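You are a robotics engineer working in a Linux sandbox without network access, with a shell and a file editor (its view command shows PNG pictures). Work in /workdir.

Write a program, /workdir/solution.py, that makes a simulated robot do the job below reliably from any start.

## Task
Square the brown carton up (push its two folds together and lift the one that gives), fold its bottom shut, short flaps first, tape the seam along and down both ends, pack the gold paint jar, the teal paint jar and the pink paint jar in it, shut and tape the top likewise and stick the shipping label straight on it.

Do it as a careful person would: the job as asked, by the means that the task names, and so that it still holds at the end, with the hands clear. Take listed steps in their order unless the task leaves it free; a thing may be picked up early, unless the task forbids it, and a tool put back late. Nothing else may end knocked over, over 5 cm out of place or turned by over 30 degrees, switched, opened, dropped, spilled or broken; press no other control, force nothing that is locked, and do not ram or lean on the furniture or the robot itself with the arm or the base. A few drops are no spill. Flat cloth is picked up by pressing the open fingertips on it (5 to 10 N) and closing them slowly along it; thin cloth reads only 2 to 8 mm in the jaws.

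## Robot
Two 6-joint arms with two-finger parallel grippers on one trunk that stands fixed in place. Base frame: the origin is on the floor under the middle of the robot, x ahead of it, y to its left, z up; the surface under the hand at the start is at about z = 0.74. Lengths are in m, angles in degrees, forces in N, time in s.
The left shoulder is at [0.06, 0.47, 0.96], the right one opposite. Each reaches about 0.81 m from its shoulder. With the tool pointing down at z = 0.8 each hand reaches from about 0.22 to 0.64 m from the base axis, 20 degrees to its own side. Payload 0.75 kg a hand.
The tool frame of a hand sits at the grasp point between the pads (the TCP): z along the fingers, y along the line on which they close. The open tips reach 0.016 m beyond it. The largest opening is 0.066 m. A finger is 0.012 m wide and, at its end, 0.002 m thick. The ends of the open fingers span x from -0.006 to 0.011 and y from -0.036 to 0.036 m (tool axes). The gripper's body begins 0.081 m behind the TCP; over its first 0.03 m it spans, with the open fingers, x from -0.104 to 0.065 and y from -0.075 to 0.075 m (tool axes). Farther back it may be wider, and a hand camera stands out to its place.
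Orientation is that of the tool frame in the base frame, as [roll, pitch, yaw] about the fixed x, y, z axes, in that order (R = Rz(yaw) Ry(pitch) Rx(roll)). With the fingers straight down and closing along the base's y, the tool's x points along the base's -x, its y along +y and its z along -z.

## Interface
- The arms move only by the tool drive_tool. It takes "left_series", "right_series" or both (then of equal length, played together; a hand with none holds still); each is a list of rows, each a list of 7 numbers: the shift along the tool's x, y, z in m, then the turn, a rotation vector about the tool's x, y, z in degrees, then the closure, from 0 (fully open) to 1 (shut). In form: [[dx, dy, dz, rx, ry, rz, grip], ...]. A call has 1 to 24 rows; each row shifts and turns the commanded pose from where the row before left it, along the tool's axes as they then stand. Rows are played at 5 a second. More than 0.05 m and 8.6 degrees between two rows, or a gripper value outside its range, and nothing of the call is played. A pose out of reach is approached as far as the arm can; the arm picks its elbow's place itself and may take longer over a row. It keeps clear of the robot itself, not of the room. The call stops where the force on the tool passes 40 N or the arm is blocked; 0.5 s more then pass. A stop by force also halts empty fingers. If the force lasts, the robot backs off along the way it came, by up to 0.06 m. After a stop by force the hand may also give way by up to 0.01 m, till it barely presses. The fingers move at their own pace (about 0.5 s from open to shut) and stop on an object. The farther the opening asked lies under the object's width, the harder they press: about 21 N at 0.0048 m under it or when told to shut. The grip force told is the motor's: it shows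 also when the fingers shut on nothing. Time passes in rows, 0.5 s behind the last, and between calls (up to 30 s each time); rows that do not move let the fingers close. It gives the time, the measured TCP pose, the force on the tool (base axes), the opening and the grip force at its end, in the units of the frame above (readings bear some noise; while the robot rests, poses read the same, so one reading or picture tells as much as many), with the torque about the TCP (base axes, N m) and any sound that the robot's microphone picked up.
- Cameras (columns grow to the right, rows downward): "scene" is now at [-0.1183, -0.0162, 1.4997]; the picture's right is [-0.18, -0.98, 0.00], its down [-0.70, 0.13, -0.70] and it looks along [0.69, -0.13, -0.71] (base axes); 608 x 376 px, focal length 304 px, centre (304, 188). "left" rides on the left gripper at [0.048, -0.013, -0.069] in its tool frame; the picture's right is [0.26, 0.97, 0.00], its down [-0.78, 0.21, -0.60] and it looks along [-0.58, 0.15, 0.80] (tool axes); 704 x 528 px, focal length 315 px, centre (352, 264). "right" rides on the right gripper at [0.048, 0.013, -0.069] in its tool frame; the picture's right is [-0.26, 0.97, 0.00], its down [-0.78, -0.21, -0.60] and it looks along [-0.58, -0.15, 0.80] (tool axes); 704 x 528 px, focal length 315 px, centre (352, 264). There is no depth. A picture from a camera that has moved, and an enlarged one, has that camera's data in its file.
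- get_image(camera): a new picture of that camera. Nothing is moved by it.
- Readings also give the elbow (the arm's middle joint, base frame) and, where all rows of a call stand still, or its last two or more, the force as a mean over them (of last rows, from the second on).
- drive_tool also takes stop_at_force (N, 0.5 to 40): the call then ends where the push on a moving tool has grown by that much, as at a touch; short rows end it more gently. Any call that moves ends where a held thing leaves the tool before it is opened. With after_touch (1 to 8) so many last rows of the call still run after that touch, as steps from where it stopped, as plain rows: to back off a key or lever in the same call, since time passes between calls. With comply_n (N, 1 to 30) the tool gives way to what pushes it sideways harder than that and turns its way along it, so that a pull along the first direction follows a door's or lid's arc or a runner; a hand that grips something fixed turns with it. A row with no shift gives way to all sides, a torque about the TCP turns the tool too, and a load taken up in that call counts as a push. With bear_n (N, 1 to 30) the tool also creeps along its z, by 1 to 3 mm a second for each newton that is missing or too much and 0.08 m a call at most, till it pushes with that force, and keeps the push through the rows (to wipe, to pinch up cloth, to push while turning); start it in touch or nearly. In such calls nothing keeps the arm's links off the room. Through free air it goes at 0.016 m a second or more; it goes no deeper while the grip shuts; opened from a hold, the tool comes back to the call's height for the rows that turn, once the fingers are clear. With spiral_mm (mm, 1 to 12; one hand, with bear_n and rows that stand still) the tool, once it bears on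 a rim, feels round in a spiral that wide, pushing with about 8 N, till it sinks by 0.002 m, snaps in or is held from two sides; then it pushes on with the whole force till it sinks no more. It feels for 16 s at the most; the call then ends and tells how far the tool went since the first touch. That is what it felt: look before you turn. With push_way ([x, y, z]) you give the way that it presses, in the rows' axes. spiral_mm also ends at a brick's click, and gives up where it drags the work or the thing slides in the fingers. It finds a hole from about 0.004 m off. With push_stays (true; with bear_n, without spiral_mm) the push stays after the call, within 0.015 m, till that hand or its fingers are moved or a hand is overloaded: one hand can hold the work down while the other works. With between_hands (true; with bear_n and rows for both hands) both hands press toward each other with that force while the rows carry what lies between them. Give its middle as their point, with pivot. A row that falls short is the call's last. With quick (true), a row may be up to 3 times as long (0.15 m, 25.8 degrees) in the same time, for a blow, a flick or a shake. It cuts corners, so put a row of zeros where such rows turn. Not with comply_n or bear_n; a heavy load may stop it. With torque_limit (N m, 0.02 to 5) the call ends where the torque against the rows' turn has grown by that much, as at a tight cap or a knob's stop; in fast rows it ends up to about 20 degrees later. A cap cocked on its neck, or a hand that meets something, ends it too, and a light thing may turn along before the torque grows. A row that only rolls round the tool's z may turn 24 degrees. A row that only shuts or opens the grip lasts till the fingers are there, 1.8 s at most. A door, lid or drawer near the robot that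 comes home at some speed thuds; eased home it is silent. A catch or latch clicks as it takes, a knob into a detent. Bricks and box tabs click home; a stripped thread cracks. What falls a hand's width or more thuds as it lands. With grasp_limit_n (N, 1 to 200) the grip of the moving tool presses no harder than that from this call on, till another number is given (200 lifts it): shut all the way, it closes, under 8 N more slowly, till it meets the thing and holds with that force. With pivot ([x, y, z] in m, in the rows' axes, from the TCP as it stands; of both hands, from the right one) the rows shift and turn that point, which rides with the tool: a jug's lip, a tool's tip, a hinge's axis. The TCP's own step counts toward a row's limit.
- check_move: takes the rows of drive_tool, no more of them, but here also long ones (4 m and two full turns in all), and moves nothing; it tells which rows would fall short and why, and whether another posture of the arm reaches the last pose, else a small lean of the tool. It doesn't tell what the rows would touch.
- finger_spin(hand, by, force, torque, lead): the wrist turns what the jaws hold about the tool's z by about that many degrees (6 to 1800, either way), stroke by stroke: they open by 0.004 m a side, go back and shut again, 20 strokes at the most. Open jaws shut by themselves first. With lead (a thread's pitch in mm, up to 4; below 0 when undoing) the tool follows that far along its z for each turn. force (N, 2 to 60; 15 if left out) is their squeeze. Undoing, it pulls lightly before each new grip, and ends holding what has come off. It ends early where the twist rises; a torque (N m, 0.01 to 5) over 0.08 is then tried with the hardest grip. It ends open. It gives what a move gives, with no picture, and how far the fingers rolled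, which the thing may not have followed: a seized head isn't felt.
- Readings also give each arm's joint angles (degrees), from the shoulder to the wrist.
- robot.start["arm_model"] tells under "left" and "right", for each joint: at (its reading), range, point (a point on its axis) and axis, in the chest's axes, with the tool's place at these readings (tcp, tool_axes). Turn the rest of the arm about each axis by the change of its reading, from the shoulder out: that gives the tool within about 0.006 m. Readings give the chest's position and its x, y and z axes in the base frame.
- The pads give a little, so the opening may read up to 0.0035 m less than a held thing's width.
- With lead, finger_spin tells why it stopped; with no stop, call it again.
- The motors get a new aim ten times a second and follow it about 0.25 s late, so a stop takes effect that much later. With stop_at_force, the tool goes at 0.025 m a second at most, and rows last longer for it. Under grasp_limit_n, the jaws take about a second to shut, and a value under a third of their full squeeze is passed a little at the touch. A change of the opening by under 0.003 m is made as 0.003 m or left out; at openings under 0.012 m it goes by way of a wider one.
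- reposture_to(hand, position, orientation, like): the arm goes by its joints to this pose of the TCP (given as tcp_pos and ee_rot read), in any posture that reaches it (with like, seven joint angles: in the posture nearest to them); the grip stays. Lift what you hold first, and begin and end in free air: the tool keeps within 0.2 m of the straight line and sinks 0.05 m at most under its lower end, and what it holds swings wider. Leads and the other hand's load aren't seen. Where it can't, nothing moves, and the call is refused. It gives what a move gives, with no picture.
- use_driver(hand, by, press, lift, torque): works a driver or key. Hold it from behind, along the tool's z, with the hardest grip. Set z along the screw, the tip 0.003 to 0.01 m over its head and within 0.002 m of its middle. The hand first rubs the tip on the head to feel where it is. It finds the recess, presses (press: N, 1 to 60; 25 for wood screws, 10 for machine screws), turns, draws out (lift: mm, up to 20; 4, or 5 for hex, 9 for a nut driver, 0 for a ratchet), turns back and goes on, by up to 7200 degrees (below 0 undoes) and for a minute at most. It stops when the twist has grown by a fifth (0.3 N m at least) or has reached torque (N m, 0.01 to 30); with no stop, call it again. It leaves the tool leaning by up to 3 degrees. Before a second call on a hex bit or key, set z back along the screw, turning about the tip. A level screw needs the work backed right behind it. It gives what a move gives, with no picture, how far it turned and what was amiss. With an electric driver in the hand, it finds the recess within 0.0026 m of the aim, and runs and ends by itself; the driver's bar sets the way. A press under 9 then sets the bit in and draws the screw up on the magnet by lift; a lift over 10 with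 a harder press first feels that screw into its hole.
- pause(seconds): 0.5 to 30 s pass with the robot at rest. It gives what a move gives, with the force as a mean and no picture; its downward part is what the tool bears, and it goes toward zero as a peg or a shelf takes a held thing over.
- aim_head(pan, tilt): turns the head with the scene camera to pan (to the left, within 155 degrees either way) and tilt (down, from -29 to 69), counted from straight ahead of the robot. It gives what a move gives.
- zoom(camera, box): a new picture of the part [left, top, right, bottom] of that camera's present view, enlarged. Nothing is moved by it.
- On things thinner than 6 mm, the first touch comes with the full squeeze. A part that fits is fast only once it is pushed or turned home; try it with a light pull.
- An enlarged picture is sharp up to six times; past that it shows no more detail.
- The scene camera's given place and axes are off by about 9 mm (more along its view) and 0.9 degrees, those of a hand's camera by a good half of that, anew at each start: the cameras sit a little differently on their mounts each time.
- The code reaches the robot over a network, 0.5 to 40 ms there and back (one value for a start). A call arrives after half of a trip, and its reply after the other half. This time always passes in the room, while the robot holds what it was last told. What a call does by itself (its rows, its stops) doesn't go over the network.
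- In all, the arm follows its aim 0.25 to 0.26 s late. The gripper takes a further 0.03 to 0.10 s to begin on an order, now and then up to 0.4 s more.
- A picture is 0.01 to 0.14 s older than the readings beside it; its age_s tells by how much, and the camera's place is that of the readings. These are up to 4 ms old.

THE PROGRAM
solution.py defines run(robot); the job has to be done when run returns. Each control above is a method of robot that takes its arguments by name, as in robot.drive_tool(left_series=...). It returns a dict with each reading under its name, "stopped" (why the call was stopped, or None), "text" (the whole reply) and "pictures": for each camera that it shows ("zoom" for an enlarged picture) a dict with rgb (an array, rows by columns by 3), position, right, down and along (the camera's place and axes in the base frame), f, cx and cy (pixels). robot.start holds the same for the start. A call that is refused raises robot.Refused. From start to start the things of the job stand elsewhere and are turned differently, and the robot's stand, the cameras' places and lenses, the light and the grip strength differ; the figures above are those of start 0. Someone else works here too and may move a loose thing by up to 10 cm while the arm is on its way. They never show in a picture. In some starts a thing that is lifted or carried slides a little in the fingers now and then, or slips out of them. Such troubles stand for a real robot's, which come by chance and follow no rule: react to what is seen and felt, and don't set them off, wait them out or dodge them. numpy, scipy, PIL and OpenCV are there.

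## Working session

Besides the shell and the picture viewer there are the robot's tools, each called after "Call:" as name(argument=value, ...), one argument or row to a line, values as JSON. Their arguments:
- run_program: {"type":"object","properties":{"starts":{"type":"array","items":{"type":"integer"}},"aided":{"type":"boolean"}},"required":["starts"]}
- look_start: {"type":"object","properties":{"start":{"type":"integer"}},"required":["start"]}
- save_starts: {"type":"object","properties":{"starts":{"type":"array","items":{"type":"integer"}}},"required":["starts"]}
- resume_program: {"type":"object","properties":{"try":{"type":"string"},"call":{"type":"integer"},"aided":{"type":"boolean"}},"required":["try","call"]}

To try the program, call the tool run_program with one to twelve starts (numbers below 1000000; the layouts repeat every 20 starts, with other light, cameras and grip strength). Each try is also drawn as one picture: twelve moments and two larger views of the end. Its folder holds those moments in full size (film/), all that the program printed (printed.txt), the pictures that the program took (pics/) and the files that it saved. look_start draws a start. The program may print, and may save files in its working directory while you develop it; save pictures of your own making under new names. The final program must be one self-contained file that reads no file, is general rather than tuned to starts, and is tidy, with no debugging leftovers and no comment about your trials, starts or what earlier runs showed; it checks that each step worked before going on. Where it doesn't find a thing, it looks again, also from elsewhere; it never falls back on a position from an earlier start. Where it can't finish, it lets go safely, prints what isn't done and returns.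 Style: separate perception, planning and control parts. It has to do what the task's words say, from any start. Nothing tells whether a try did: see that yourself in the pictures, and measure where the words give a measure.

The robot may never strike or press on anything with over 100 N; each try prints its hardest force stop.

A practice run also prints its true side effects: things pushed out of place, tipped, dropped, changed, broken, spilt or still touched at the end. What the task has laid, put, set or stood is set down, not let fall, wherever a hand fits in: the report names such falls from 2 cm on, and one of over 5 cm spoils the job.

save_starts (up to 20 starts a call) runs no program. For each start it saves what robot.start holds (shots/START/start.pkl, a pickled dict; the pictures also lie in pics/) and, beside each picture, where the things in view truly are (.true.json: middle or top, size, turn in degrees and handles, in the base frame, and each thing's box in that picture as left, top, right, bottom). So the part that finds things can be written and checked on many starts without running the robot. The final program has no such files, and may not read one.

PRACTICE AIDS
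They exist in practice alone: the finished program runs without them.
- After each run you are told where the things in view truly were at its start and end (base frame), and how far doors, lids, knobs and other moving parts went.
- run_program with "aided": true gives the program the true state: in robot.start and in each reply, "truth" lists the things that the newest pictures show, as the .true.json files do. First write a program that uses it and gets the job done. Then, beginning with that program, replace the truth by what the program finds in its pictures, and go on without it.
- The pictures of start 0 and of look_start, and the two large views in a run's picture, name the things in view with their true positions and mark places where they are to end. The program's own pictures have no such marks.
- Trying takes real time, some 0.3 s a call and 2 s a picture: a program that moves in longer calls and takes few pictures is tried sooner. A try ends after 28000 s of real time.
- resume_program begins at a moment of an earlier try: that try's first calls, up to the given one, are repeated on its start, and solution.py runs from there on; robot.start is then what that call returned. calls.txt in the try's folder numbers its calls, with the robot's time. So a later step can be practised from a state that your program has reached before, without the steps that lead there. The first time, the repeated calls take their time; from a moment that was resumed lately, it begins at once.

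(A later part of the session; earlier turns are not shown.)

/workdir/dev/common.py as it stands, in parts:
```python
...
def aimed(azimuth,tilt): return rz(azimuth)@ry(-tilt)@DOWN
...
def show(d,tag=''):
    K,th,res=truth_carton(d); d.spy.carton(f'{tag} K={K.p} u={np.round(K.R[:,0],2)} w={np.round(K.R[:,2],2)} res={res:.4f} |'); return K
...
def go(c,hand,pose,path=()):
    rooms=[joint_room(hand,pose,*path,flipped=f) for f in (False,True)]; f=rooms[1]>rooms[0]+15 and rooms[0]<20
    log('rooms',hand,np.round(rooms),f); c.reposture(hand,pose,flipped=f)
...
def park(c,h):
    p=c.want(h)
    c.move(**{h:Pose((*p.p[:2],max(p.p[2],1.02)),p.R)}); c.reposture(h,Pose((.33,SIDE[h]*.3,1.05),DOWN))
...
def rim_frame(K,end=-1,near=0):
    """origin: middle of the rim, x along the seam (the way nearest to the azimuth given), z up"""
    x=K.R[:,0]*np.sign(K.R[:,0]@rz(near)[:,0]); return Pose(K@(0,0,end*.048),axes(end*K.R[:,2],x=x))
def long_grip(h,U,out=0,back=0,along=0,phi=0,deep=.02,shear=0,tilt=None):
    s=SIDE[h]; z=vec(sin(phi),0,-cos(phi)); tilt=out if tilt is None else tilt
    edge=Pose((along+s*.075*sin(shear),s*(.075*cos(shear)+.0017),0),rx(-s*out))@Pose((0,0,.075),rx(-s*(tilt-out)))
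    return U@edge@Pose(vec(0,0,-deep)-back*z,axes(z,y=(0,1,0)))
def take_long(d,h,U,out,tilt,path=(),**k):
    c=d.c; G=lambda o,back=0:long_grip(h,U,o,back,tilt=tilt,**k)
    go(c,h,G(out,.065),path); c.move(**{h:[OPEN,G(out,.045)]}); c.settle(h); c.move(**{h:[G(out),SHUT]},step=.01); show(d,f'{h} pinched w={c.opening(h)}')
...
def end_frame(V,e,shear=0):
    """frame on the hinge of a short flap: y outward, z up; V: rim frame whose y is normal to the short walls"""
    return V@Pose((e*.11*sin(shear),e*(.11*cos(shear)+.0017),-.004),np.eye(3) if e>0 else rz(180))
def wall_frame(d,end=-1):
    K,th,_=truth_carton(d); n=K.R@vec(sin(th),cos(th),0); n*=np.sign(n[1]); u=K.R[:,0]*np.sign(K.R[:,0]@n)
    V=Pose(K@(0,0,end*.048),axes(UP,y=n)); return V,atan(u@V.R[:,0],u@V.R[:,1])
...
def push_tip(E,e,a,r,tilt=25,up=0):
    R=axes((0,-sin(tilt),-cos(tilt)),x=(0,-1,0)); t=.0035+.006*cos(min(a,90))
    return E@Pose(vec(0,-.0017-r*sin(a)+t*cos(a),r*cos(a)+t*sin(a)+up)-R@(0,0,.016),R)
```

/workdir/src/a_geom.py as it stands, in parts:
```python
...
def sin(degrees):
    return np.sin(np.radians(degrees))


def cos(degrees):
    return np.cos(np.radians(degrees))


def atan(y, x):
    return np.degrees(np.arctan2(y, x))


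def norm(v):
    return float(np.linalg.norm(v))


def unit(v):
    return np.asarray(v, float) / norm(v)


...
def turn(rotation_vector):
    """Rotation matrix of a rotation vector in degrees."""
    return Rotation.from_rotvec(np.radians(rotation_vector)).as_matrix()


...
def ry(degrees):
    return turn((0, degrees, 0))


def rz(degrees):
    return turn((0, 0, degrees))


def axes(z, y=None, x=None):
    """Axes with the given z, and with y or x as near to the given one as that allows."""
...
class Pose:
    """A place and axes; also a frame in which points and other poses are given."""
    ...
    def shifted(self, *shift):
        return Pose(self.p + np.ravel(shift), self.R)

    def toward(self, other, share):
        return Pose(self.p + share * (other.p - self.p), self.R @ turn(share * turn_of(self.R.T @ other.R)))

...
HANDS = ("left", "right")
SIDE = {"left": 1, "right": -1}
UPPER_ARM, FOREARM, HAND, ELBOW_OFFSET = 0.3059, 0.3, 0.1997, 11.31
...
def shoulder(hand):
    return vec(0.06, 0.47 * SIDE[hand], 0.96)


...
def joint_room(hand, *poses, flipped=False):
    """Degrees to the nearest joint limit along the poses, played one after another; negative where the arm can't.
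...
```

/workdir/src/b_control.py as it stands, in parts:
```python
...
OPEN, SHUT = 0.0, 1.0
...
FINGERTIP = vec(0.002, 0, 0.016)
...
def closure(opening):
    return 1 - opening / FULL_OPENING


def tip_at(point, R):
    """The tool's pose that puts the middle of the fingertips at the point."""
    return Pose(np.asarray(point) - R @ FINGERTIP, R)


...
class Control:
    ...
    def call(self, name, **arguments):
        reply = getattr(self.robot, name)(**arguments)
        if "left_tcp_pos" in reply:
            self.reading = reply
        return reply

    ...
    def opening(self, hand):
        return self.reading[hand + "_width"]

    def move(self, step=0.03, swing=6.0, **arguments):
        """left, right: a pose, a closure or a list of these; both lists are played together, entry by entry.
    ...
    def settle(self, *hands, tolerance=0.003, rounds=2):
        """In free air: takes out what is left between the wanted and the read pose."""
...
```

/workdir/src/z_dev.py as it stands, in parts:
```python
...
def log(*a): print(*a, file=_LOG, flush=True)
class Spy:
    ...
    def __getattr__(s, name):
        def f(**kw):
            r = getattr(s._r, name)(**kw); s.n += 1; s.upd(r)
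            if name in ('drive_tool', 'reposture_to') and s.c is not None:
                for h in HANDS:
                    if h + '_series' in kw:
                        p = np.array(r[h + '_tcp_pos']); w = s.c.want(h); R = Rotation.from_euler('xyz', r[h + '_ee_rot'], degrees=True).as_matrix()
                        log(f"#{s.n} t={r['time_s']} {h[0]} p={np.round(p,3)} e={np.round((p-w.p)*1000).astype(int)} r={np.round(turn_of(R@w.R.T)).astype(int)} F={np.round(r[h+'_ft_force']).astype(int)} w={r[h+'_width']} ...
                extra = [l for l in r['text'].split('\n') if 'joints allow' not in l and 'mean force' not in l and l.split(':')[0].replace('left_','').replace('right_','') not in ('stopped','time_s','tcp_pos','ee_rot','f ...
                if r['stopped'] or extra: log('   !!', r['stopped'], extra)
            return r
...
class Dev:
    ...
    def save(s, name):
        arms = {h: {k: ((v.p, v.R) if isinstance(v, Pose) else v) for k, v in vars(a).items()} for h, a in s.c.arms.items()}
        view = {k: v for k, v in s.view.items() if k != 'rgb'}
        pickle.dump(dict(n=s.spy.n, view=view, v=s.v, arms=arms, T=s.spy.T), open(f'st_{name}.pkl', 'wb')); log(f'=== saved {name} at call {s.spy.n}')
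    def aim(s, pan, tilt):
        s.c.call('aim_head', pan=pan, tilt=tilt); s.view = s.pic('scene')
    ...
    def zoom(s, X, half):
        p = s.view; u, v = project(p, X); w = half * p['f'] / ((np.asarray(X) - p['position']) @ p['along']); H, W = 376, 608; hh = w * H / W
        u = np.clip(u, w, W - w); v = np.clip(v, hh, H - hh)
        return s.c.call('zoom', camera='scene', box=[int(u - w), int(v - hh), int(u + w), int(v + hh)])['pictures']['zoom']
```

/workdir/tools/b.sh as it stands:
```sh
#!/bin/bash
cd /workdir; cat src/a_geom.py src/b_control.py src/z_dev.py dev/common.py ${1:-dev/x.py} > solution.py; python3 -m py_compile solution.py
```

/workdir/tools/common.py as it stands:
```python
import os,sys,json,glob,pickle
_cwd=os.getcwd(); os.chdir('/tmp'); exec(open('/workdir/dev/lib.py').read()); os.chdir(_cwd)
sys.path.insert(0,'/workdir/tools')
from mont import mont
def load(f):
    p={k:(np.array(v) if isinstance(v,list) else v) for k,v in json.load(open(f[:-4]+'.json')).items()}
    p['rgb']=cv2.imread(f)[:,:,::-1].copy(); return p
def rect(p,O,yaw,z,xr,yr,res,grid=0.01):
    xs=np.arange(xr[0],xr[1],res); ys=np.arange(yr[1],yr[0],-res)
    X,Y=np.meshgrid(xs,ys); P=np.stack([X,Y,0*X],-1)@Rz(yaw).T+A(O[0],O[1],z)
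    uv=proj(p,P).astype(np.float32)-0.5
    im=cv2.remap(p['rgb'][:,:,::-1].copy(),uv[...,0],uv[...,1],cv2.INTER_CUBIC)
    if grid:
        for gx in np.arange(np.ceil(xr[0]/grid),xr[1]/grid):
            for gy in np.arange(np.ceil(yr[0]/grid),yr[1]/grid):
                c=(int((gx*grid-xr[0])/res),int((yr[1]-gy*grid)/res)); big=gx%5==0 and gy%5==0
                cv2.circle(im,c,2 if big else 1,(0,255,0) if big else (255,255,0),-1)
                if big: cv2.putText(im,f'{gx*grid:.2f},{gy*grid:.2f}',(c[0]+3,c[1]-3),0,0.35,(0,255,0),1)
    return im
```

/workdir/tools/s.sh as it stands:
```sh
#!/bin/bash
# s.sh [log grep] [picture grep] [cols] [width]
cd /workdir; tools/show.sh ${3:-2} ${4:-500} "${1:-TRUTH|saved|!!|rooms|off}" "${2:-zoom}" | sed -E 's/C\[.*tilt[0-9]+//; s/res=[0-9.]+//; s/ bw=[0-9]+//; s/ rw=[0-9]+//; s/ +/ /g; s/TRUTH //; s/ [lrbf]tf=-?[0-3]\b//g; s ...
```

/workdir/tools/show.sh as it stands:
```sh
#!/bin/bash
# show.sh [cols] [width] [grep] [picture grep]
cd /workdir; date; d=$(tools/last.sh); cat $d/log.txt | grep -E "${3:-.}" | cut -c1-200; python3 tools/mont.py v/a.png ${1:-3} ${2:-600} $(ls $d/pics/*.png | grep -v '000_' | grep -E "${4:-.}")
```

Call:
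resume_program(
  try="runs/042_start10",
  call=104,
  aided=true,
)

```text
start 10: the program ran to its end; ended at 244 s after 29 calls; force stops 1, the hardest at 42 N; side effects: none; picture: runs/049_start10/film.png
truly, at the start (base frame, m): brown carton middle [0.402, 0.021, 0.742], turned -88.0 degrees; gold paint jar middle [0.402, 0.213, 0.772], turned -104.0 degrees; brown carton inside top [0.36, 0.02, 0.818], turned -88.0 degrees; teal paint jar middle [0.441, 0.288, 0.772], turned -21.0 degrees; pink paint jar middle [0.544, 0.166, 0.772], turned 41.0 degrees; shipping label middle [0.601, 0.278, 0.815], turned -87.0 degrees; brown carton back bottom flap middle [0.32, -0.131, 0.751], turned to 0.0 degrees (shut 90.0, open 0.0); brown carton back wall middle [0.406, -0.129, 0.751], turned to 178.0 degrees (shut 90.0, open 0.0); brown carton front bottom flap middle [0.316, 0.019, 0.742], turned to 0.0 degrees (shut 90.0, open 0.0); brown carton left bottom flap middle [0.319, 0.054, 0.748], turned to 0.0 degrees (shut 90.0, open 0.0); brown carton left wall middle [0.401, 0.056, 0.748], turned to 2.0 degrees (shut 90.0, open 0.0); brown carton back top flap middle [0.492, -0.127, 0.751], turned to 0.0 degrees (shut 90.0, open 0.0); brown carton front top flap middle [0.488, 0.023, 0.742], turned to 0.0 degrees (shut 90.0, open 0.0); brown carton left top flap middle [0.484, 0.058, 0.748], turned to 0.0 degrees (shut 90.0, open 0.0); purple t-shirt middle [0.449, 0.453, 0.761], its own corners (two of the hem, then the upper outer ends) [[0.406, 0.445, 0.745], [0.392, 0.472, 0.742], [0.435, 0.408, 0.741], [0.392, 0.527, 0.741]], the middle of its top edge [0.488, 0.442, 0.746], 27% lying open; label feeder middle [0.627, 0.279, 0.777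], turned -87.0 degrees
truly, at the end (base frame, m): brown carton middle [0.317, -0.005, 0.864], turned -89.0 degrees; gold paint jar middle [0.337, 0.337, 0.772], turned -93.0 degrees; brown carton inside top [0.394, -0.003, 0.906], turned -89.0 degrees; teal paint jar middle [0.502, 0.326, 0.772], turned -21.0 degrees; pink paint jar middle [0.554, 0.181, 0.772], turned 31.0 degrees; shipping label middle [0.601, 0.278, 0.815], turned -87.0 degrees; brown carton left bottom flap middle [0.391, 0.074, 0.931], turned to 52.6 degrees (shut 90.0, open 0.0); brown carton right bottom flap middle [0.397, -0.085, 0.924], turned to 64.8 degrees (shut 90.0, open 0.0); brown carton back bottom flap middle [0.471, -0.01, 0.95], turned to -1.5 degrees (shut 90.0, open 0.0); brown carton front bottom flap middle [0.316, -0.005, 0.95], turned to -1.5 degrees (shut 90.0, open 0.0); brown carton left wall middle [0.392, 0.104, 0.864], turned to 86.8 degrees (shut 90.0, open 0.0); brown carton right wall middle [0.396, -0.119, 0.864], turned to 86.8 degrees (shut 90.0, open 0.0); brown carton back wall middle [0.47, -0.01, 0.864], turned to 93.2 degrees (shut 90.0, open 0.0); brown carton left top flap middle [0.392, 0.103, 0.782], turned to 1.1 degrees (shut 90.0, open 0.0); brown carton right top flap middle [0.396, -0.12, 0.782], turned to -1.3 degrees (shut 90.0, open 0.0); brown carton back top flap middle [0.47, -0.01, 0.778], turned to 1.0 degrees (shut 90.0, open 0.0)
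truly, parts that move: brown carton back bottom flap turns from 90 (shut) to 0 (open) degrees: 0 at the start, -1.6 to 0.6 on the way, -1.5 at the end; brown carton back wall turns from 90 (shut) to 0 (open) degrees: 178 at the start, 45 to 178 on the way, 93.2 at the end; brown carton front bottom flap turns from 90 (shut) to 0 (open) degrees: 0 at the start, -1.8 to 1.2 on the way, -1.5 at the end; brown carton left bottom flap turns from 90 (shut) to 0 (open) degrees: 0 at the start, -8.3 to 96.5 on the way, 52.6 at the end; brown carton left wall turns from 90 (shut) to 0 (open) degrees: 2 at the start, 2 to 135 on the way, 86.8 at the end; brown carton back top flap turns from 90 (shut) to 0 (open) degrees: 0 at the start, -0.2 to 1.2 on the way, 1 at the end; brown carton front top flap turns from 90 (shut) to 0 (open) degrees: 0 at the start, -0.2 to 2.1 on the way, 2.1 at the end; brown carton left top flap turns from 90 (shut) to 0 (open) degrees: 0 at the start, 0 to 1.1 on the way, 1.1 at the end
```

```bash
cd /workdir; tools/s.sh 'TRUTH|saved|!!|rooms|off|shear|Error|Trouble' zoom 3 400
```

```text
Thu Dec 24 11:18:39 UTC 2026
 start K=[ 0.428 -0.0065 0.864 ] u=[-0.08 1. 0. ] w=[-0. -0. -1.] | fbf=1 lbf=-5 lw=81 rbf=-9
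shear -8.800000000000002
rooms left [42. 5.] False
rooms right [43. 4.] False
 pinched K=[ 0.4315 -0.0085 0.864 ] u=[-0.09 1. 0. ] w=[-0. -0. -1.] | fbf=1 lbf=-4 lw=79 rbf=-5
 shear 50 K=[0.3932 0.0006 0.8644] u=[0.75 0.67 0. ] w=[ 0.01 -0.01 -1. ] | fbf=1 lbf=-7 lw=135 rbf=-10
 back K=[ 0.3916 -0.001 0.864 ] u=[0. 1. 0.] w=[-0. 0. -1.] | fbf=1 lbf=-8 lw=88 rbf=-10
 RES released K=[ 0.3955 -0.0003 0.864 ] u=[-0.01 1. 0. ] w=[-0. 0. -1.] | fbf=1 lbf=-2 lw=87 rbf=-5
=== saved square at call 116
shear -2.9000000000000004
rooms left [44. 17.] False
rooms right [44. 16.] False
 flap 10 K=[ 0.3955 -0.0012 0.864 ] u=[-0.02 1. -0. ] w=[ 0. -0. -1.] | fbf=1 lbf=11 lw=86 rbf=12
 flap 30 K=[ 0.3958 -0.0015 0.864 ] u=[-0.02 1. -0. ] w=[ 0. -0. -1.] | lbf=31 lw=86 rbf=29
 flap 60 K=[ 0.3954 -0.0015 0.864 ] u=[-0.03 1. 0. ] w=[ 0. 0. -1.] | bbf=-2 fbf=-2 lbf=60 lw=86 rbf=59
 flap 95 K=[ 0.3936 -0.002 0.864 ] u=[-0.03 1. 0. ] w=[-0. -0. -1.] | bbf=-2 fbf=-2 lbf=96 lw=87 rbf=94
 RES back from 95 K=[ 0.3925 -0.0021 0.864 ] u=[-0.03 1. -0. ] w=[ 0. -0. -1.] | bbf=-2 fbf=-2 lbf=48 lw=87 rbf=46 rtf
=== saved short95 at call 125
 flap 110 K=[ 0.3943 -0.003 0.864 ] u=[-0.02 1. -0. ] w=[ 0. -0. -1.] | bbf=-2 fbf=-2 lbf=94 lw=88 rbf=108
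 flap 125 K=[ 0.3942 -0.004 0.864 ] u=[-0.02 1. -0. ] w=[ 0. -0. -1.] | bbf=-2 fbf=-2 lbf=94 lw=88 rbf=116
 !! stopped in row 4 (left hand): the force on the tool passed its limit at 42 N (the readings are from after the stop); the commanded pose is now the measured one ['stops so far: 1, the hardest at 
 flap 140 K=[ 0.394 -0.0045 0.864 ] u=[-0.02 1. -0. ] w=[ 0. -0. -1.] | bbf=-2 fbf=-2 lbf=93 lw=88 rbf=122
 !! None ['stops so far: 1, the hardest at 42 N']
 RES back from 140 K=[ 0.3938 -0.0075 0.864 ] u=[-0.02 1. 0. ] w=[ 0. 0. -1.] | bbf=-2 fbf=-2 lbf=53 lw=87 rbf=65 rt
=== saved short140 at call 130
 !! None ['stops so far: 1, the hardest at 42 N']
 RES 10 s later K=[ 0.3938 -0.0075 0.864 ] u=[-0.02 1. 0. ] w=[ 0. 0. -1.] | bbf=-2 fbf=-2 lbf=53 lw=87 rbf=65 rtf=-
=== saved shorts at call 133
```

View /workdir/v/a.png

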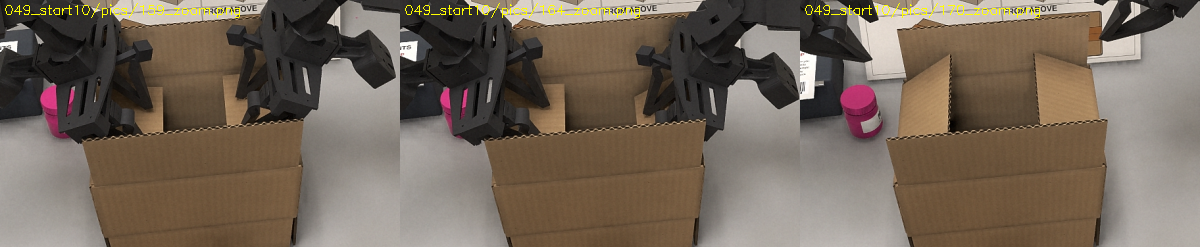

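```bash
cd /workdir
cat >> dev/common.py <<'E'
def side_frame(U,s): return U@Pose((0,s*.0767,0),np.eye(3) if s>0 else rz(180))
E
cat > dev/x.py <<'E'
def run(robot):
    d=Dev(robot,'/workdir/runs/049_start10/st_shorts.pkl'); c=d.c
    park(c,'left'); park(c,'right')
    K=show(d,'start'); U=rim_frame(K,near=-90); U2=Pose((.38,-.04,U.p[2]),np.eye(3))
    G=lambda h,U,out,back=0:long_grip(h,U,out,back)
    take_long(d,'right',U,0,6,[G('right',U.toward(U2,t),6) for t in (0,.5,1)])
    c.move(right=[G('right',U.toward(U2,t).shifted(0,0,.012),6) for t in np.linspace(0,1,7)]+[G('right',U2,3)],step=.015); show(d,'yawed')
    c.move(right=[OPEN,G('right',U2,3,.06)],step=.015); K=show(d,'released'); d.save('yawed')
    U=rim_frame(K) if robot.start['text'] else U2
    T=lambda h,a,r=.047,**k:push_tip(side_frame(U,SIDE[h]),SIDE[h],a,r,tilt=35,**k)
    for h in HANDS: go(c,h,T(h,-30,.07,up=.05),[T(h,90)])
    c.move(**{h:[closure(.06),T(h,-25,.06)] for h in HANDS}); c.settle(*HANDS)
    for a in (0,10,20,30,45,60,75,90):
        c.move(**{h:T(h,a) for h in HANDS},step=.006); show(d,f'flap {a}')
        if a in (20,90): d.zoom(U.p,.22)
    d.save('longs')
E
tools/b.sh; python3 tools/dry.py;  grep -E 'rooms|shear' /tmp/dry/log.txt | grep -v TRUTH
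```

```text
dry ok 26 calls
rooms right [22. -9.] False
rooms left [41. 25.] False
rooms right [51. 29.] False
```

Call:
resume_program(
  try="runs/049_start10",
  call=133,
  aided=true,
)

```text
start 10: the program ran to its end; ended at 280 s after 22 calls; force stops 5, the hardest at 42 N; side effects: order carton back bottom is still touched; order carton front bottom is still touched; picture: runs/050_start10/film.png
truly, at the start (base frame, m): brown carton middle [0.402, 0.021, 0.742], turned -88.0 degrees; gold paint jar middle [0.402, 0.213, 0.772], turned -104.0 degrees; brown carton inside top [0.36, 0.02, 0.818], turned -88.0 degrees; teal paint jar middle [0.441, 0.288, 0.772], turned -21.0 degrees; pink paint jar middle [0.544, 0.166, 0.772], turned 41.0 degrees; shipping label middle [0.601, 0.278, 0.815], turned -87.0 degrees; brown carton back bottom flap middle [0.32, -0.131, 0.751], turned to 0.0 degrees (shut 90.0, open 0.0); brown carton back wall middle [0.406, -0.129, 0.751], turned to 178.0 degrees (shut 90.0, open 0.0); brown carton front bottom flap middle [0.316, 0.019, 0.742], turned to 0.0 degrees (shut 90.0, open 0.0); brown carton left bottom flap middle [0.319, 0.054, 0.748], turned to 0.0 degrees (shut 90.0, open 0.0); brown carton left wall middle [0.401, 0.056, 0.748], turned to 2.0 degrees (shut 90.0, open 0.0); brown carton back top flap middle [0.492, -0.127, 0.751], turned to 0.0 degrees (shut 90.0, open 0.0); brown carton front top flap middle [0.488, 0.023, 0.742], turned to 0.0 degrees (shut 90.0, open 0.0); brown carton left top flap middle [0.484, 0.058, 0.748], turned to 0.0 degrees (shut 90.0, open 0.0); purple t-shirt middle [0.449, 0.453, 0.761], its own corners (two of the hem, then the upper outer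 ends) [[0.406, 0.445, 0.745], [0.392, 0.472, 0.742], [0.435, 0.408, 0.741], [0.392, 0.527, 0.741]], the middle of its top edge [0.488, 0.442, 0.746], 27% lying open; label feeder middle [0.627, 0.279, 0.777], turned -87.0 degrees
truly, at the end (base frame, m): brown carton middle [0.396, -0.114, 0.864], turned -1.0 degrees; gold paint jar middle [0.337, 0.337, 0.772], turned -93.0 degrees; brown carton inside top [0.398, -0.037, 0.906], turned -1.0 degrees; teal paint jar middle [0.502, 0.326, 0.772], turned -21.0 degrees; pink paint jar middle [0.554, 0.181, 0.772], turned 31.0 degrees; shipping label middle [0.601, 0.278, 0.815], turned -87.0 degrees; brown carton front bottom flap middle [0.396, -0.112, 0.95], turned to 3.5 degrees (shut 90.0, open 0.0); brown carton back bottom flap middle [0.401, 0.037, 0.95], turned to 3.6 degrees (shut 90.0, open 0.0); brown carton back wall middle [0.401, 0.04, 0.864], turned to 90.4 degrees (shut 90.0, open 0.0); brown carton right bottom flap middle [0.476, -0.039, 0.924], turned to 64.8 degrees (shut 90.0, open 0.0); brown carton right wall middle [0.51, -0.04, 0.864], turned to 89.6 degrees (shut 90.0, open 0.0); brown carton left bottom flap middle [0.317, -0.035, 0.931], turned to 52.6 degrees (shut 90.0, open 0.0); brown carton front top flap middle [0.396, -0.114, 0.778], turned to -0.6 degrees (shut 90.0, open 0.0); brown carton back top flap middle [0.401, 0.038, 0.778], turned to 2.1 degrees (shut 90.0, open 0.0); brown carton left wall middle [0.287, -0.034, 0.864], turned to 89.6 degrees (shut 90.0, open 0.0); brown carton right top flap middle [0.511, -0.04, 0.782], turned to -1.3 degrees (shut 90.0, open 0.0)
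truly, parts that move: brown carton back bottom flap turns from 90 (shut) to 0 (open) degrees: 0 at the start, -1.6 to 5 on the way, 3.6 at the end; brown carton back wall turns from 90 (shut) to 0 (open) degrees: 178 at the start, 45 to 178 on the way, 90.4 at the end; brown carton front bottom flap turns from 90 (shut) to 0 (open) degrees: 0 at the start, -4.3 to 3.9 on the way, 3.5 at the end; brown carton left bottom flap turns from 90 (shut) to 0 (open) degrees: 0 at the start, -8.3 to 96.5 on the way, 52.6 at the end; brown carton left wall turns from 90 (shut) to 0 (open) degrees: 2 at the start, 2 to 135 on the way, 89.6 at the end; brown carton back top flap turns from 90 (shut) to 0 (open) degrees: 0 at the start, -0.2 to 2.1 on the way, 2.1 at the end; brown carton front top flap turns from 90 (shut) to 0 (open) degrees: 0 at the start, -0.6 to 2.1 on the way, -0.6 at the end; brown carton left top flap turns from 90 (shut) to 0 (open) degrees: 0 at the start, 0 to 1.1 on the way, 1.1 at the end
```

```bash
cd /workdir; sed -i "s/'joints allow' not in l and/'joints allow' not in l and 'stops so far' not in l and/" src/z_dev.py; tools/s.sh 'TRUTH|saved|stopped|rooms|off|shear|Error|Trouble' zoom 3 400; grep -E '^#' runs/050_start10/log.txt | tail -16 | cut -c1-90
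```

```text
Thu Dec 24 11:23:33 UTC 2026
 start K=[ 0.3939 -0.0075 0.864 ] u=[-0.02 1. -0. ] w=[ 0. 0. -1.] | bbf=-2 fbf=-2 lbf=53 lw=87 rbf=65
rooms right [22. -9.] False
 right pinched w=0.0025 K=[ 0.4014 -0.0086 0.8665] u=[-0.01 1. 0. ] w=[ 0.03 0. -1. ] | bbf=-1 fbf=-4 lbf=53 lw=87 rbf=
 yawed K=[ 0.3912 -0.037 0.8664] u=[-1. 0.01 -0.03] w=[ 0.03 0. -1. ] | bbf=-1 fbf=-3 lbf=53 lw=87 rbf=65
 released K=[ 0.3937 -0.037 0.864 ] u=[-1. 0.01 0. ] w=[-0. -0. -1.] | bbf=-1 fbf=-1 lbf=52 lw=87 rbf=65
=== saved yawed at call 142
rooms left [40. 26.] False
rooms right [49. 28.] False
 flap 0 K=[ 0.396 -0.039 0.864] u=[-1. 0.03 0. ] w=[-0. 0. -1.] | bbf=4 fbf=3 lbf=52 lw=89 rbf=65
 flap 10 K=[ 0.397 -0.039 0.864] u=[-1. 0.03 -0. ] w=[ 0. 0. -1.] | bbf=5 fbf=4 lbf=52 lw=89 rbf=65
 flap 20 K=[ 0.3973 -0.039 0.864 ] u=[-1. 0.03 -0. ] w=[ 0. -0. -1.] | bbf=5 fbf=4 lbf=52 lw=89 rbf=65
 flap 30 K=[ 0.3973 -0.039 0.864 ] u=[-1. 0.03 -0. ] w=[ 0. -0. -1.] | bbf=5 fbf=4 lbf=53 lw=89 rbf=65
 !! stopped in row 2 (left hand): the force on the tool passed its limit at 40 N (the readings are from after the stop); the commanded pose is now the measured one ['stops so far: 2, the hardest at 
 flap 45 K=[ 0.3975 -0.039 0.864 ] u=[-1. 0.03 0. ] w=[-0. -0. -1.] | bbf=4 fbf=4 lbf=53 lw=90 rbf=65
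 !! stopped in row 8 (right hand): the force on the tool passed its limit at 40 N (the readings are from after the stop); the commanded pose is now the measured one ['stops so far: 3, the hardest at
 flap 60 K=[ 0.3978 -0.0386 0.864 ] u=[-1. 0.03 -0. ] w=[ 0. 0. -1.] | bbf=4 fbf=4 lbf=53 lw=90 rbf=65
 !! stopped in row 8 (left hand): the force on the tool passed its limit at 40 N (the readings are from after the stop); the commanded pose is now the measured one ['stops so far: 4, the hardest at 
 flap 75 K=[ 0.398 -0.038 0.864] u=[-1. 0.02 -0. ] w=[ 0. -0. -1.] | bbf=4 fbf=4 lbf=53 lw=90 rbf=65
 !! stopped in row 10 (left hand): the force on the tool passed its limit at 40 N (the readings are from after the stop); the commanded pose is now the measured one ['stops so far: 5, the hardest at
 flap 90 K=[ 0.3985 -0.037 0.864 ] u=[-1. 0.03 0. ] w=[-0. -0. -1.] | bbf=4 fbf=4 lbf=53 lw=90 rbf=65
=== saved longs at call 155
#146 t=269.2 l p=[0.398 0.059 0.972] e=[3 2 0] r=[0 0 0] F=[-7 11 -1] w=0.06 g=0 room=50
#146 t=269.2 r p=[ 0.395 -0.134  0.971] e=[ 2 -3 -1] r=[0 0 0] F=[ -7 -10  -1] w=0.0595 g=
#147 t=270.3 l p=[0.402 0.057 0.972] e=[ 8  9 -1] r=[1 0 1] F=[-9 19 -1] w=0.06 g=0 room=4
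#147 t=270.3 r p=[ 0.4   -0.133  0.969] e=[  7 -11  -4] r=[-1  0 -1] F=[-10 -18  -2] w=0.0
#148 t=271.4 l p=[0.409 0.058 0.969] e=[14 18 -4] r=[ 2 -1  1] F=[-10  29  -1] w=0.06 g=1 
#148 t=271.4 r p=[ 0.406 -0.133  0.967] e=[ 13 -20  -6] r=[-2 -1 -1] F=[-11 -29  -1] w=0.0
#150 t=272.5 l p=[0.416 0.058 0.964] e=[22 27 -6] r=[ 3 -2  1] F=[-11  38   1] w=0.06 g=0 
#150 t=272.5 r p=[ 0.41  -0.134  0.962] e=[ 17 -28  -8] r=[-3 -1 -1] F=[-11 -37   0] w=0.0
#151 t=273.4 l p=[0.42  0.059 0.961] e=[26 39 -3] r=[ 3 -2  1] F=[ 5 -4  2] w=0.06 g=0 roo
#151 t=273.4 r p=[ 0.412 -0.134  0.96 ] e=[ 19 -40  -4] r=[-3 -1 -1] F=[6 3 2] w=0.0595 g=
#152 t=275.3 l p=[0.428 0.059 0.966] e=[34 49 12] r=[ 3 -3  1] F=[ 5 -3  2] w=0.06 g=0 roo
#152 t=275.3 r p=[ 0.421 -0.134  0.96 ] e=[ 27 -50   6] r=[-4 -3 -1] F=[6 3 3] w=0.0595 g=
#153 t=277.4 l p=[0.435 0.06  0.96 ] e=[41 57 18] r=[ 3 -4  1] F=[ 4 -2  1] w=0.06 g=0 roo
#153 t=277.4 r p=[ 0.427 -0.133  0.955] e=[ 33 -56  13] r=[-4 -4 -1] F=[3 2 0] w=0.0595 g=
#154 t=279.7 l p=[0.442 0.061 0.948] e=[48 61 20] r=[ 4 -5  1] F=[ 2  0 -2] w=0.06 g=0 roo
#154 t=279.7 r p=[ 0.432 -0.134  0.945] e=[ 38 -59  16] r=[-4 -5 -1] F=[ 1  0 -1] w=0.0595
```

View /workdir/v/a.png

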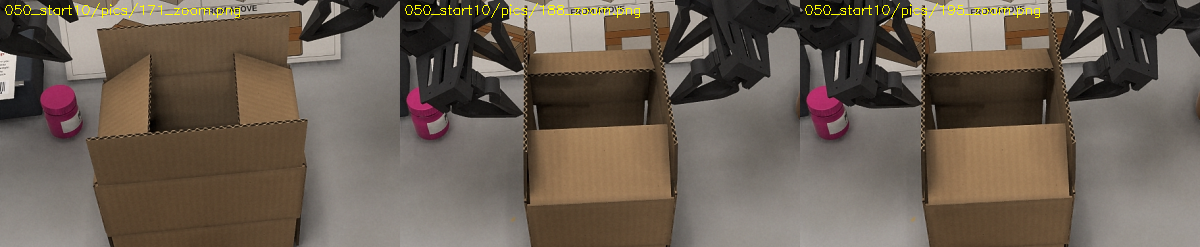

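```bash
cd /workdir
cat >> dev/common.py <<'E'
def crimp_pose(E,e,y,z,tilt=12,v=.018):
    """E: hinge frame (y outward); the D405 side (+x of the rim frame) is raised"""
    R=axes((e*sin(tilt),0,-cos(tilt)),y=(0,e,0)); return E@tip_at((e*v,y,z),R)
E
cat > dev/x.py <<'E'
def run(robot):
    d=Dev(robot,'/workdir/runs/049_start10/st_shorts.pkl'); c=d.c
    K=show(d,'start'); V,sh=wall_frame(d)
    C=lambda h,y,z:crimp_pose(end_frame(V,SIDE[h],sh),SIDE[h],y,z)
    for h in HANDS: go(c,h,C(h,-.012,.075),[C(h,0,-.025)])
    c.move(**{h:[OPEN,C(h,-.012,.055)] for h in HANDS}); c.settle(*HANDS)
    for z in (.02,0): c.move(**{h:C(h,-.014,z) for h in HANDS},step=.008); show(d,f'down {z}')
    c.call('pause',seconds=30); c.call('pause',seconds=30)
    c.move(**{h:C(h,-.012,.055) for h in HANDS},step=.008); show(d,'RES after 60 s')
    c.move(**{h:C(h,-.016,-.025) for h in HANDS},step=.008); show(d,'down'); d.zoom(V.p,.22)
    c.move(**{h:[closure(.04),C(h,-.008,-.025),closure(.025),C(h,-.004,-.025)] for h in HANDS},step=.008); show(d,'half')
    c.move(left=SHUT,right=SHUT); show(d,f'shut {c.opening("left")} {c.opening("right")}'); d.zoom(V.p,.22)
    c.move(**{h:[closure(.03),C(h,-.01,-.025),OPEN,C(h,-.016,-.025),C(h,-.016,.02),C(h,-.016,.07)] for h in HANDS},step=.008); show(d,'RES up'); d.zoom(V.p,.22); d.save('crimped')
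E
tools/b.sh; python3 tools/dry.py;  grep -E 'rooms|shear' /tmp/dry/log.txt | grep -v TRUTH
```

```text
dry ok 15 calls
rooms left [42.  4.] False
rooms right [43.  5.] False
```

Call:
resume_program(
  try="runs/049_start10",
  call=133,
  aided=true,
)

```text
start 10: the program ran to its end; ended at 326 s after 15 calls; force stops 0; side effects: none; picture: runs/051_start10/film.png
truly, at the start (base frame, m): brown carton middle [0.402, 0.021, 0.742], turned -88.0 degrees; gold paint jar middle [0.402, 0.213, 0.772], turned -104.0 degrees; brown carton inside top [0.36, 0.02, 0.818], turned -88.0 degrees; teal paint jar middle [0.441, 0.288, 0.772], turned -21.0 degrees; pink paint jar middle [0.544, 0.166, 0.772], turned 41.0 degrees; shipping label middle [0.601, 0.278, 0.815], turned -87.0 degrees; brown carton back bottom flap middle [0.32, -0.131, 0.751], turned to 0.0 degrees (shut 90.0, open 0.0); brown carton back wall middle [0.406, -0.129, 0.751], turned to 178.0 degrees (shut 90.0, open 0.0); brown carton front bottom flap middle [0.316, 0.019, 0.742], turned to 0.0 degrees (shut 90.0, open 0.0); brown carton left bottom flap middle [0.319, 0.054, 0.748], turned to 0.0 degrees (shut 90.0, open 0.0); brown carton left wall middle [0.401, 0.056, 0.748], turned to 2.0 degrees (shut 90.0, open 0.0); brown carton back top flap middle [0.492, -0.127, 0.751], turned to 0.0 degrees (shut 90.0, open 0.0); brown carton front top flap middle [0.488, 0.023, 0.742], turned to 0.0 degrees (shut 90.0, open 0.0); brown carton left top flap middle [0.484, 0.058, 0.748], turned to 0.0 degrees (shut 90.0, open 0.0); purple t-shirt middle [0.449, 0.453, 0.761], its own corners (two of the hem, then the upper outer ends) [[0.406, 0.445, 0.745], [0.392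, 0.472, 0.742], [0.435, 0.408, 0.741], [0.392, 0.527, 0.741]], the middle of its top edge [0.488, 0.442, 0.746], 27% lying open; label feeder middle [0.627, 0.279, 0.777], turned -87.0 degrees
truly, at the end (base frame, m): brown carton middle [0.323, -0.008, 0.864], turned -89.0 degrees; gold paint jar middle [0.337, 0.337, 0.772], turned -93.0 degrees; brown carton inside top [0.4, -0.007, 0.906], turned -89.0 degrees; teal paint jar middle [0.502, 0.326, 0.772], turned -21.0 degrees; pink paint jar middle [0.554, 0.181, 0.772], turned 31.0 degrees; shipping label middle [0.601, 0.278, 0.815], turned -87.0 degrees; brown carton right bottom flap middle [0.403, -0.084, 0.904], turned to 96.7 degrees (shut 90.0, open 0.0); brown carton left bottom flap middle [0.397, 0.064, 0.904], turned to 96.4 degrees (shut 90.0, open 0.0); brown carton back bottom flap middle [0.478, -0.011, 0.95], turned to -1.4 degrees (shut 90.0, open 0.0); brown carton front bottom flap middle [0.322, -0.008, 0.95], turned to -1.4 degrees (shut 90.0, open 0.0); brown carton right wall middle [0.403, -0.122, 0.864], turned to 87.4 degrees (shut 90.0, open 0.0); brown carton left wall middle [0.398, 0.102, 0.864], turned to 87.4 degrees (shut 90.0, open 0.0); brown carton back wall middle [0.477, -0.011, 0.864], turned to 92.6 degrees (shut 90.0, open 0.0); brown carton right top flap middle [0.402, -0.122, 0.782], turned to -1.2 degrees (shut 90.0, open 0.0); brown carton left top flap middle [0.398, 0.101, 0.782], turned to 1.0 degrees (shut 90.0, open 0.0); brown carton back top flap middle [0.477, -0.011, 0.778], turned to 0.8 degrees (shut 90.0, open 0.0)
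truly, parts that move: brown carton back bottom flap turns from 90 (shut) to 0 (open) degrees: 0 at the start, -1.5 to 0 on the way, -1.4 at the end; brown carton back wall turns from 90 (shut) to 0 (open) degrees: 178 at the start, 92.6 to 178 on the way, 92.6 at the end; brown carton front bottom flap turns from 90 (shut) to 0 (open) degrees: 0 at the start, -1.5 to 0 on the way, -1.4 at the end; brown carton left bottom flap turns from 90 (shut) to 0 (open) degrees: 0 at the start, 0 to 172 on the way, 96.4 at the end; brown carton left wall turns from 90 (shut) to 0 (open) degrees: 2 at the start, 2 to 87.4 on the way, 87.4 at the end; brown carton back top flap turns from 90 (shut) to 0 (open) degrees: 0 at the start, 0 to 1 on the way, 0.8 at the end; brown carton front top flap turns from 90 (shut) to 0 (open) degrees: 0 at the start, 0 to 1 on the way, 1 at the end; brown carton left top flap turns from 90 (shut) to 0 (open) degrees: 0 at the start, 0 to 1.1 on the way, 1 at the end
```

```bash
cd /workdir; tools/s.sh 'TRUTH|saved|!!|Error|Trouble' zoom 3 400
```

```text
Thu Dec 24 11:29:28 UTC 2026
 start K=[ 0.3938 -0.0075 0.864 ] u=[-0.02 1. 0. ] w=[ 0. 0. -1.] | bbf=-2 fbf=-2 lbf=53 lw=87 rbf=65
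 down 0.02 K=[ 0.3936 -0.0075 0.864 ] u=[-0.02 1. 0. ] w=[-0. 0. -1.] | bbf=-2 fbf=-2 lbf=71 lw=87 rbf=71
 down 0 K=[ 0.3938 -0.008 0.864 ] u=[-0.02 1. 0. ] w=[ 0. 0. -1.] | bbf=-2 fbf=-2 lbf=89 lw=87 rbf=92
 RES after 60 s K=[ 0.3935 -0.0102 0.864 ] u=[-0.01 1. 0. ] w=[-0. 0. -1.] | bbf=-1 fbf=-1 lbf=56 lw=87 rbf=65
 down K=[ 0.394 -0.0105 0.864 ] u=[-0.01 1. 0. ] w=[ 0. 0. -1.] | bbf=-2 fbf=-1 lbf=113 lw=87 rbf=114
 !! stopped in row 4 (left hand): the held thing left the tool; the commanded pose is now the measured one ['stopped in row 4 (left hand): the held thing left the tool; the commanded pose is now the
 half K=[ 0.3961 -0.0095 0.864 ] u=[-0.01 1. 0. ] w=[ 0. 0. -1.] | bbf=-1 fbf=-1 lbf=137 lw=86 rbf=139
 shut 0.006 0.0067 K=[ 0.4029 -0.0094 0.8641] u=[-0.03 1. -0. ] w=[-0. -0. -1.] | bbf=-1 fbf=-1 lbf=172 lw=85 rbf=171 
 RES up K=[ 0.4001 -0.0098 0.864 ] u=[-0.02 1. -0. ] w=[ 0. 0. -1.] | bbf=-1 fbf=-1 lbf=96 lw=87 rbf=97
=== saved crimped at call 148
```

View /workdir/v/a.png

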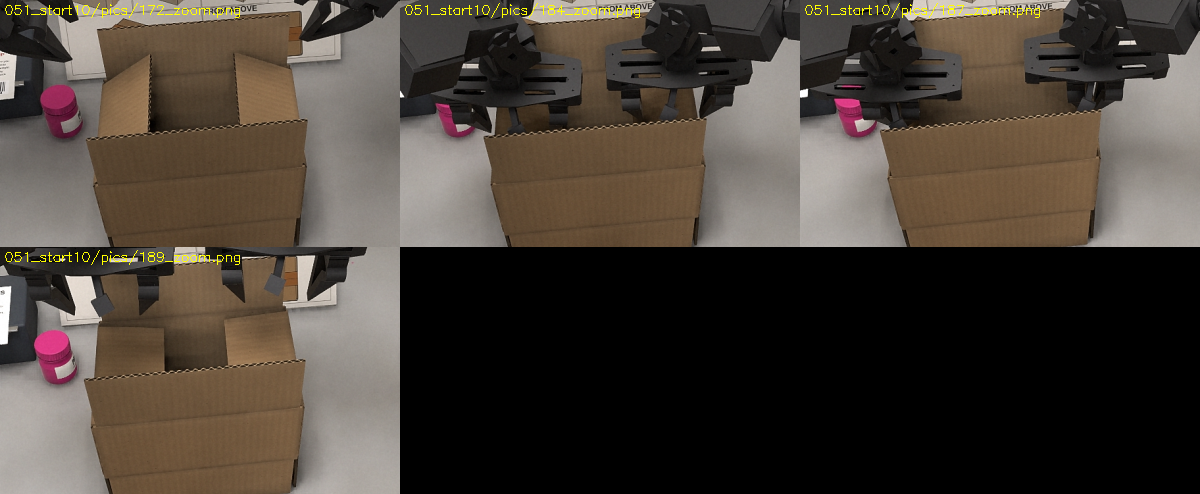

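```bash
cd /workdir; sed -n '/^def run/,$p' runs/013_start13/solution.py | cut -c1-220; grep -n "def gun\|def G\|GUN" runs/013_start13/solution.py | head; python3 -c "
import pickle
d=pickle.load(open('runs/051_start10/st_crimped.pkl','rb')); print([t for n,t in d['T'].items() if 'gun' in n])"; ls runs/013_start13/pics | head -40
```

```text
def run(robot):
    b=Bot(robot)
    b.move(left=(A(.3,.35,1.1),DOWN,0),right=(A(.3,-.33,1.1),DOWN,0))
    b.aim(-35,45)
    pitch=30
    g=b.T['red tape gun']
    c=np.array(g['centre']); Y=Rz(g['yaw'])
    RG=frame((sn(pitch),0,-cs(pitch)),y=(0,1,0)); pG=A(-0.06-.1415,-0.019+.0505,-0.008)
    R=Y@RG; p=c+Y@A(-0.06,-0.019,-0.008)
    b.move(right=[(p+A(0,0,.15),R,0),(p+A(0,0,.06),R,0)]); settle(b,{'right':(p+A(0,0,.06),R)},1)
    b.move(right=(b.cmd['right'][0]-A(0,0,.06),R,0),step=0.02)
    b.move(right=[(None,None,1)]*3)
    b.move(right=(p+A(0,0,.3),R,1),step=0.02); log(list(b.fresh))
    G0=np.column_stack([(0,0,-1),(1,0,0),(0,-1,0)])
    def tool(roller,lean):  # lean>0: handle toward the robot
        G=Ry(-lean)@G0
        return (np.asarray(roller)+G@pG,G@RG,1)
    w=tool((.5,-.27,.88),15); log(ik('right',*w[:2]))
    b.move(right=w,step=0.02,ang=4); log(b.q('right'))
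    b.aim(-15,40)
    b.zoom((.48,-.27,.95),0.3)
    b.move(right=tool((.53,-.27,.80),15),step=0.02)
    for z in (.775,.765,.755):
        b.move(right=tool((.53,-.27,z),15),step=0.005)
    b.zoom((.5,-.27,.78),0.15); b.carton()
    for x in (.50,.47,.44):
        b.move(right=tool((x,-.27,.755),15),step=0.006); b.carton()
    b.zoom((.48,-.27,.78),0.15); b.pic('right')
    b.move(right=tool((.42,-.27,.8),15),step=0.006); b.carton()
    b.zoom((.48,-.27,.78),0.15)
    for z in (.82,.84,.86):
        b.move(right=tool((.44,-.27,z),0),step=0.006); b.carton()
    b.zoom((.48,-.27,.78),0.15); b.pic('right')
[{'name': 'red tape gun', 'centre': [0.489, -0.407, 0.769], 'size': [0.307, 0.125, 0.058], 'yaw': 4.0, 'tilt': 0, 'foot_top_z': [0.74, 0.798], 'handles': [[0.397, -0.43, 0.769]]}]
000_left.json
000_left.png
000_right.json
000_right.png
000_scene.json
000_scene.png
003_scene.json
003_scene.png
014_scene.json
014_scene.png
015_zoom.json
015_zoom.png
020_zoom.json
020_zoom.png
025_zoom.json
025_zoom.png
026_right.json
026_right.png
029_zoom.json
029_zoom.png
034_zoom.json
034_zoom.png
035_right.json
035_right.png
```

```bash
cd /workdir; cat >> dev/common.py <<'E'
def hold_pose(U,u,z,tilt=35,v=0):
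    p=U@(u,v,z); az=atan(*(p-shoulder('left'))[1::-1]); return tip_at(p,aimed(U.yaw-35,tilt))
GRIP_IN_GUN=Pose((-.2015,.0315,-.008),axes((sin(30),0,-cos(30)),y=(0,1,0)))
def gun_frame(d):
    g=d.spy.T['red tape gun']; return Pose(g['centre'],rz(g['yaw']))@Pose((.1415,-.0505,0))
G0=np.column_stack([(0,0,-1),(1,0,0),(0,-1,0)])
def gun_at(U,u,z,lean,v=0): return U@Pose((u,v,z),ry(-lean)@G0)@GRIP_IN_GUN
def show_gun(d,U):
    g=d.spy.fresh.get('red tape gun'); log('      gun',g and {k:v for k,v in g.items() if k not in('name','box')})
E
cat > dev/x.py <<'E'
def run(robot):
    d=Dev(robot,'/workdir/runs/051_start10/st_crimped.pkl'); c=d.c
    park(c,'left'); park(c,'right')
    K=show(d,'start'); U=rim_frame(K,near=-90); U2=Pose((.36,-.04,U.p[2]),rz(-45))
    G=lambda h,U,out,back=0:long_grip(h,U,out,back)
    take_long(d,'right',U,0,6,[G('right',U.toward(U2,t),6) for t in (0,.5,1)])
    c.move(right=[G('right',U.toward(U2,t).shifted(0,0,.012),6) for t in np.linspace(0,1,4)]+[G('right',U2,3)],step=.015)
    c.move(right=[OPEN,G('right',U2,3,.06)],step=.015); K=show(d,'released'); d.save('yawed')
    U=rim_frame(K,near=-45) if robot.start['text'] else U2
    def T(h,a,r=.047,tilt=30,u=0,**k): return push_tip(side_frame(U@Pose((u,0,0)),SIDE[h]),SIDE[h],a,r,tilt=tilt,**k)
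    for h in HANDS: go(c,h,T(h,-30,.07,up=.03),[T(h,90)])
    c.move(**{h:[closure(.06),T(h,-25,.06)] for h in HANDS}); c.settle(*HANDS)
    for As in ((0,15),(30,45,60),(75,90)):
        c.move(**{h:[T(h,a) for a in As] for h in HANDS},step=.006); show(d,f'flap {As}')
    d.zoom(U.p,.22); d.save('longs')
    c.move(right=T('right',90,.028,45,.04,up=-.002),left=T('left',90,.05,30,-.04,up=-.002),step=.008); show(d,'apart')
    c.move(left=[hold_pose(U,-.05,.002,v=.03),hold_pose(U,-.05,.002),hold_pose(U,-.05,-.003)],step=.006); show(d,'left over seam'); d.zoom(U.p,.22)
    c.move(right=[T('right',60,.06,45,.04),T('right',0,.09,45,.04,up=.04)]); show(d,'RES left holds'); d.zoom(U.p,.22)
    d.aim(-25,50); P=gun_frame(d)@GRIP_IN_GUN; d.v['U']=(U.p,U.R); d.v['P']=(P.p,P.R)
    go(c,'right',P.shifted(0,0,.12),[P]); c.move(right=[OPEN,P.shifted(0,0,.06)]); c.settle('right'); c.move(right=[P,SHUT,SHUT],step=.015)
    c.move(right=P.shifted(0,0,.2),step=.02); show_gun(d,U)
    c.move(right=gun_at(U,.17,.02,-10),step=.02,swing=4); c.settle('right'); show_gun(d,U); d.zoom(U@(.1,0,.05),.25); d.save('gun')
    for u,z,l in ((.15,-.05,-10),(.125,.015,0),(0,.015,15),(-.125,.015,45),(-.125,-.05,50),(-.125,-.05,20)): log('room',u,z,l,joint_room('right',gun_at(U,u,z,l)))
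E
tools/b.sh; python3 tools/dry.py;  grep -E 'room' /tmp/dry/log.txt | grep -v '^#'
```

```text
call 14 left room 18 [0.438 0.045 0.979] [ 38.3875  52.1927  27.0307  30.3317 101.7977  89.0274]
call 15 left room 18 [0.436 0.048 0.973] [ 38.1449  52.4538  27.8267  30.6917 102.4144  89.4541]
call 16 left room 17 [0.439 0.045 0.978] [ 38.3228  52.506   26.6059  30.3317 101.7044  89.0061]
call 17 left room 17 [0.416 0.016 0.985] [41.9949 51.8097 26.6059 30.2914 99.7492 92.4694]
call 18 left room 17 [ 0.392 -0.009  0.981] [45.4198 49.8733 31.1889 29.9635 94.9912 93.2265]
call 33 right room 1 [ 0.427 -0.43   0.753] [   6.9532   23.4709  137.3596 -171.5079    9.824   174.2553]
call 34 right room 7 [ 0.432 -0.429  0.964] [  6.9532 -10.9285 126.4588  -2.4367  34.0533   4.5749]
dry ok 39 calls
rooms right [23. -4.] False
rooms left [-99. -99.] False
rooms right [17.  7.] False
rooms right [1. 0.] False
room 0.15 -0.05 -10 57.04227297208813
room 0.125 0.015 0 19.362093581555513
room 0 0.015 15 34.35253081603031
room -0.125 0.015 45 27.16676264388971
room -0.125 -0.05 50 24.192068272225043
room -0.125 -0.05 20 49.22671307796571
```

```bash
cd /workdir; cat >> dev/common.py <<'E'
def eased(h,P,limit=.585):
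    tip=P@FINGERTIP; axis=unit(np.cross(-P.R[:,2],shoulder(h)-tip))
    for t in range(0,50):
        Q=tip_at(tip,turn(t*axis)@P.R)
        if norm(Q@(0,0,-HAND)-shoulder(h))<limit: break
    return Q
E
python3 - <<'E'
s=open('dev/x.py').read()
s=s.replace("return push_tip(side_frame(U@Pose((u,0,0)),SIDE[h]),SIDE[h],a,r,tilt=tilt,**k)","return eased(h,push_tip(side_frame(U@Pose((u,0,0)),SIDE[h]),SIDE[h],a,r,tilt=tilt,**k))")
s=s.replace("[closure(.06),T(h,-25,.06)]","[SHUT,T(h,-25,.06)]").replace("c.move(left=[hold_pose(U,-.05,.002,v=.03),hold_pose(U,-.05,.002),hold_pose(U,-.05,-.003)],step=.006)","c.move(left=[hold_pose(U,-.05,.003,v=.03),OPEN,hold_pose(U,-.05,.003),hold_pose(U,-.05,-.003)],step=.006)")
s=s.replace("def T(h,a,r=.047,tilt=30","def T(h,a,r=.045,tilt=33")
open('dev/x.py','w').write(s)
s=open('dev/common.py').read()
s=s.replace("    p=U@(u,v,z); az=atan(*(p-shoulder('left'))[1::-1]); return tip_at(p,aimed(U.yaw-35,tilt))","    return tip_at(U@(u,v,z),aimed(U.yaw-35,tilt))")
open('dev/common.py','w').write(s)
E
tools/b.sh; python3 tools/dry.py;  grep -E 'rooms' /tmp/dry/log.txt | grep -v '^#'
```

```text
call 33 right room 1 [ 0.427 -0.43   0.753] [   6.9532   23.47    137.3596 -171.5079    9.824   174.2553]
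call 34 right room 7 [ 0.432 -0.429  0.964] [  6.9532 -10.9294 126.4588  -2.4367  34.0533   4.5749]
dry ok 39 calls
rooms right [23. -4.] False
rooms left [21. 15.] False
rooms right [20. 10.] False
rooms right [1. 0.] False
```

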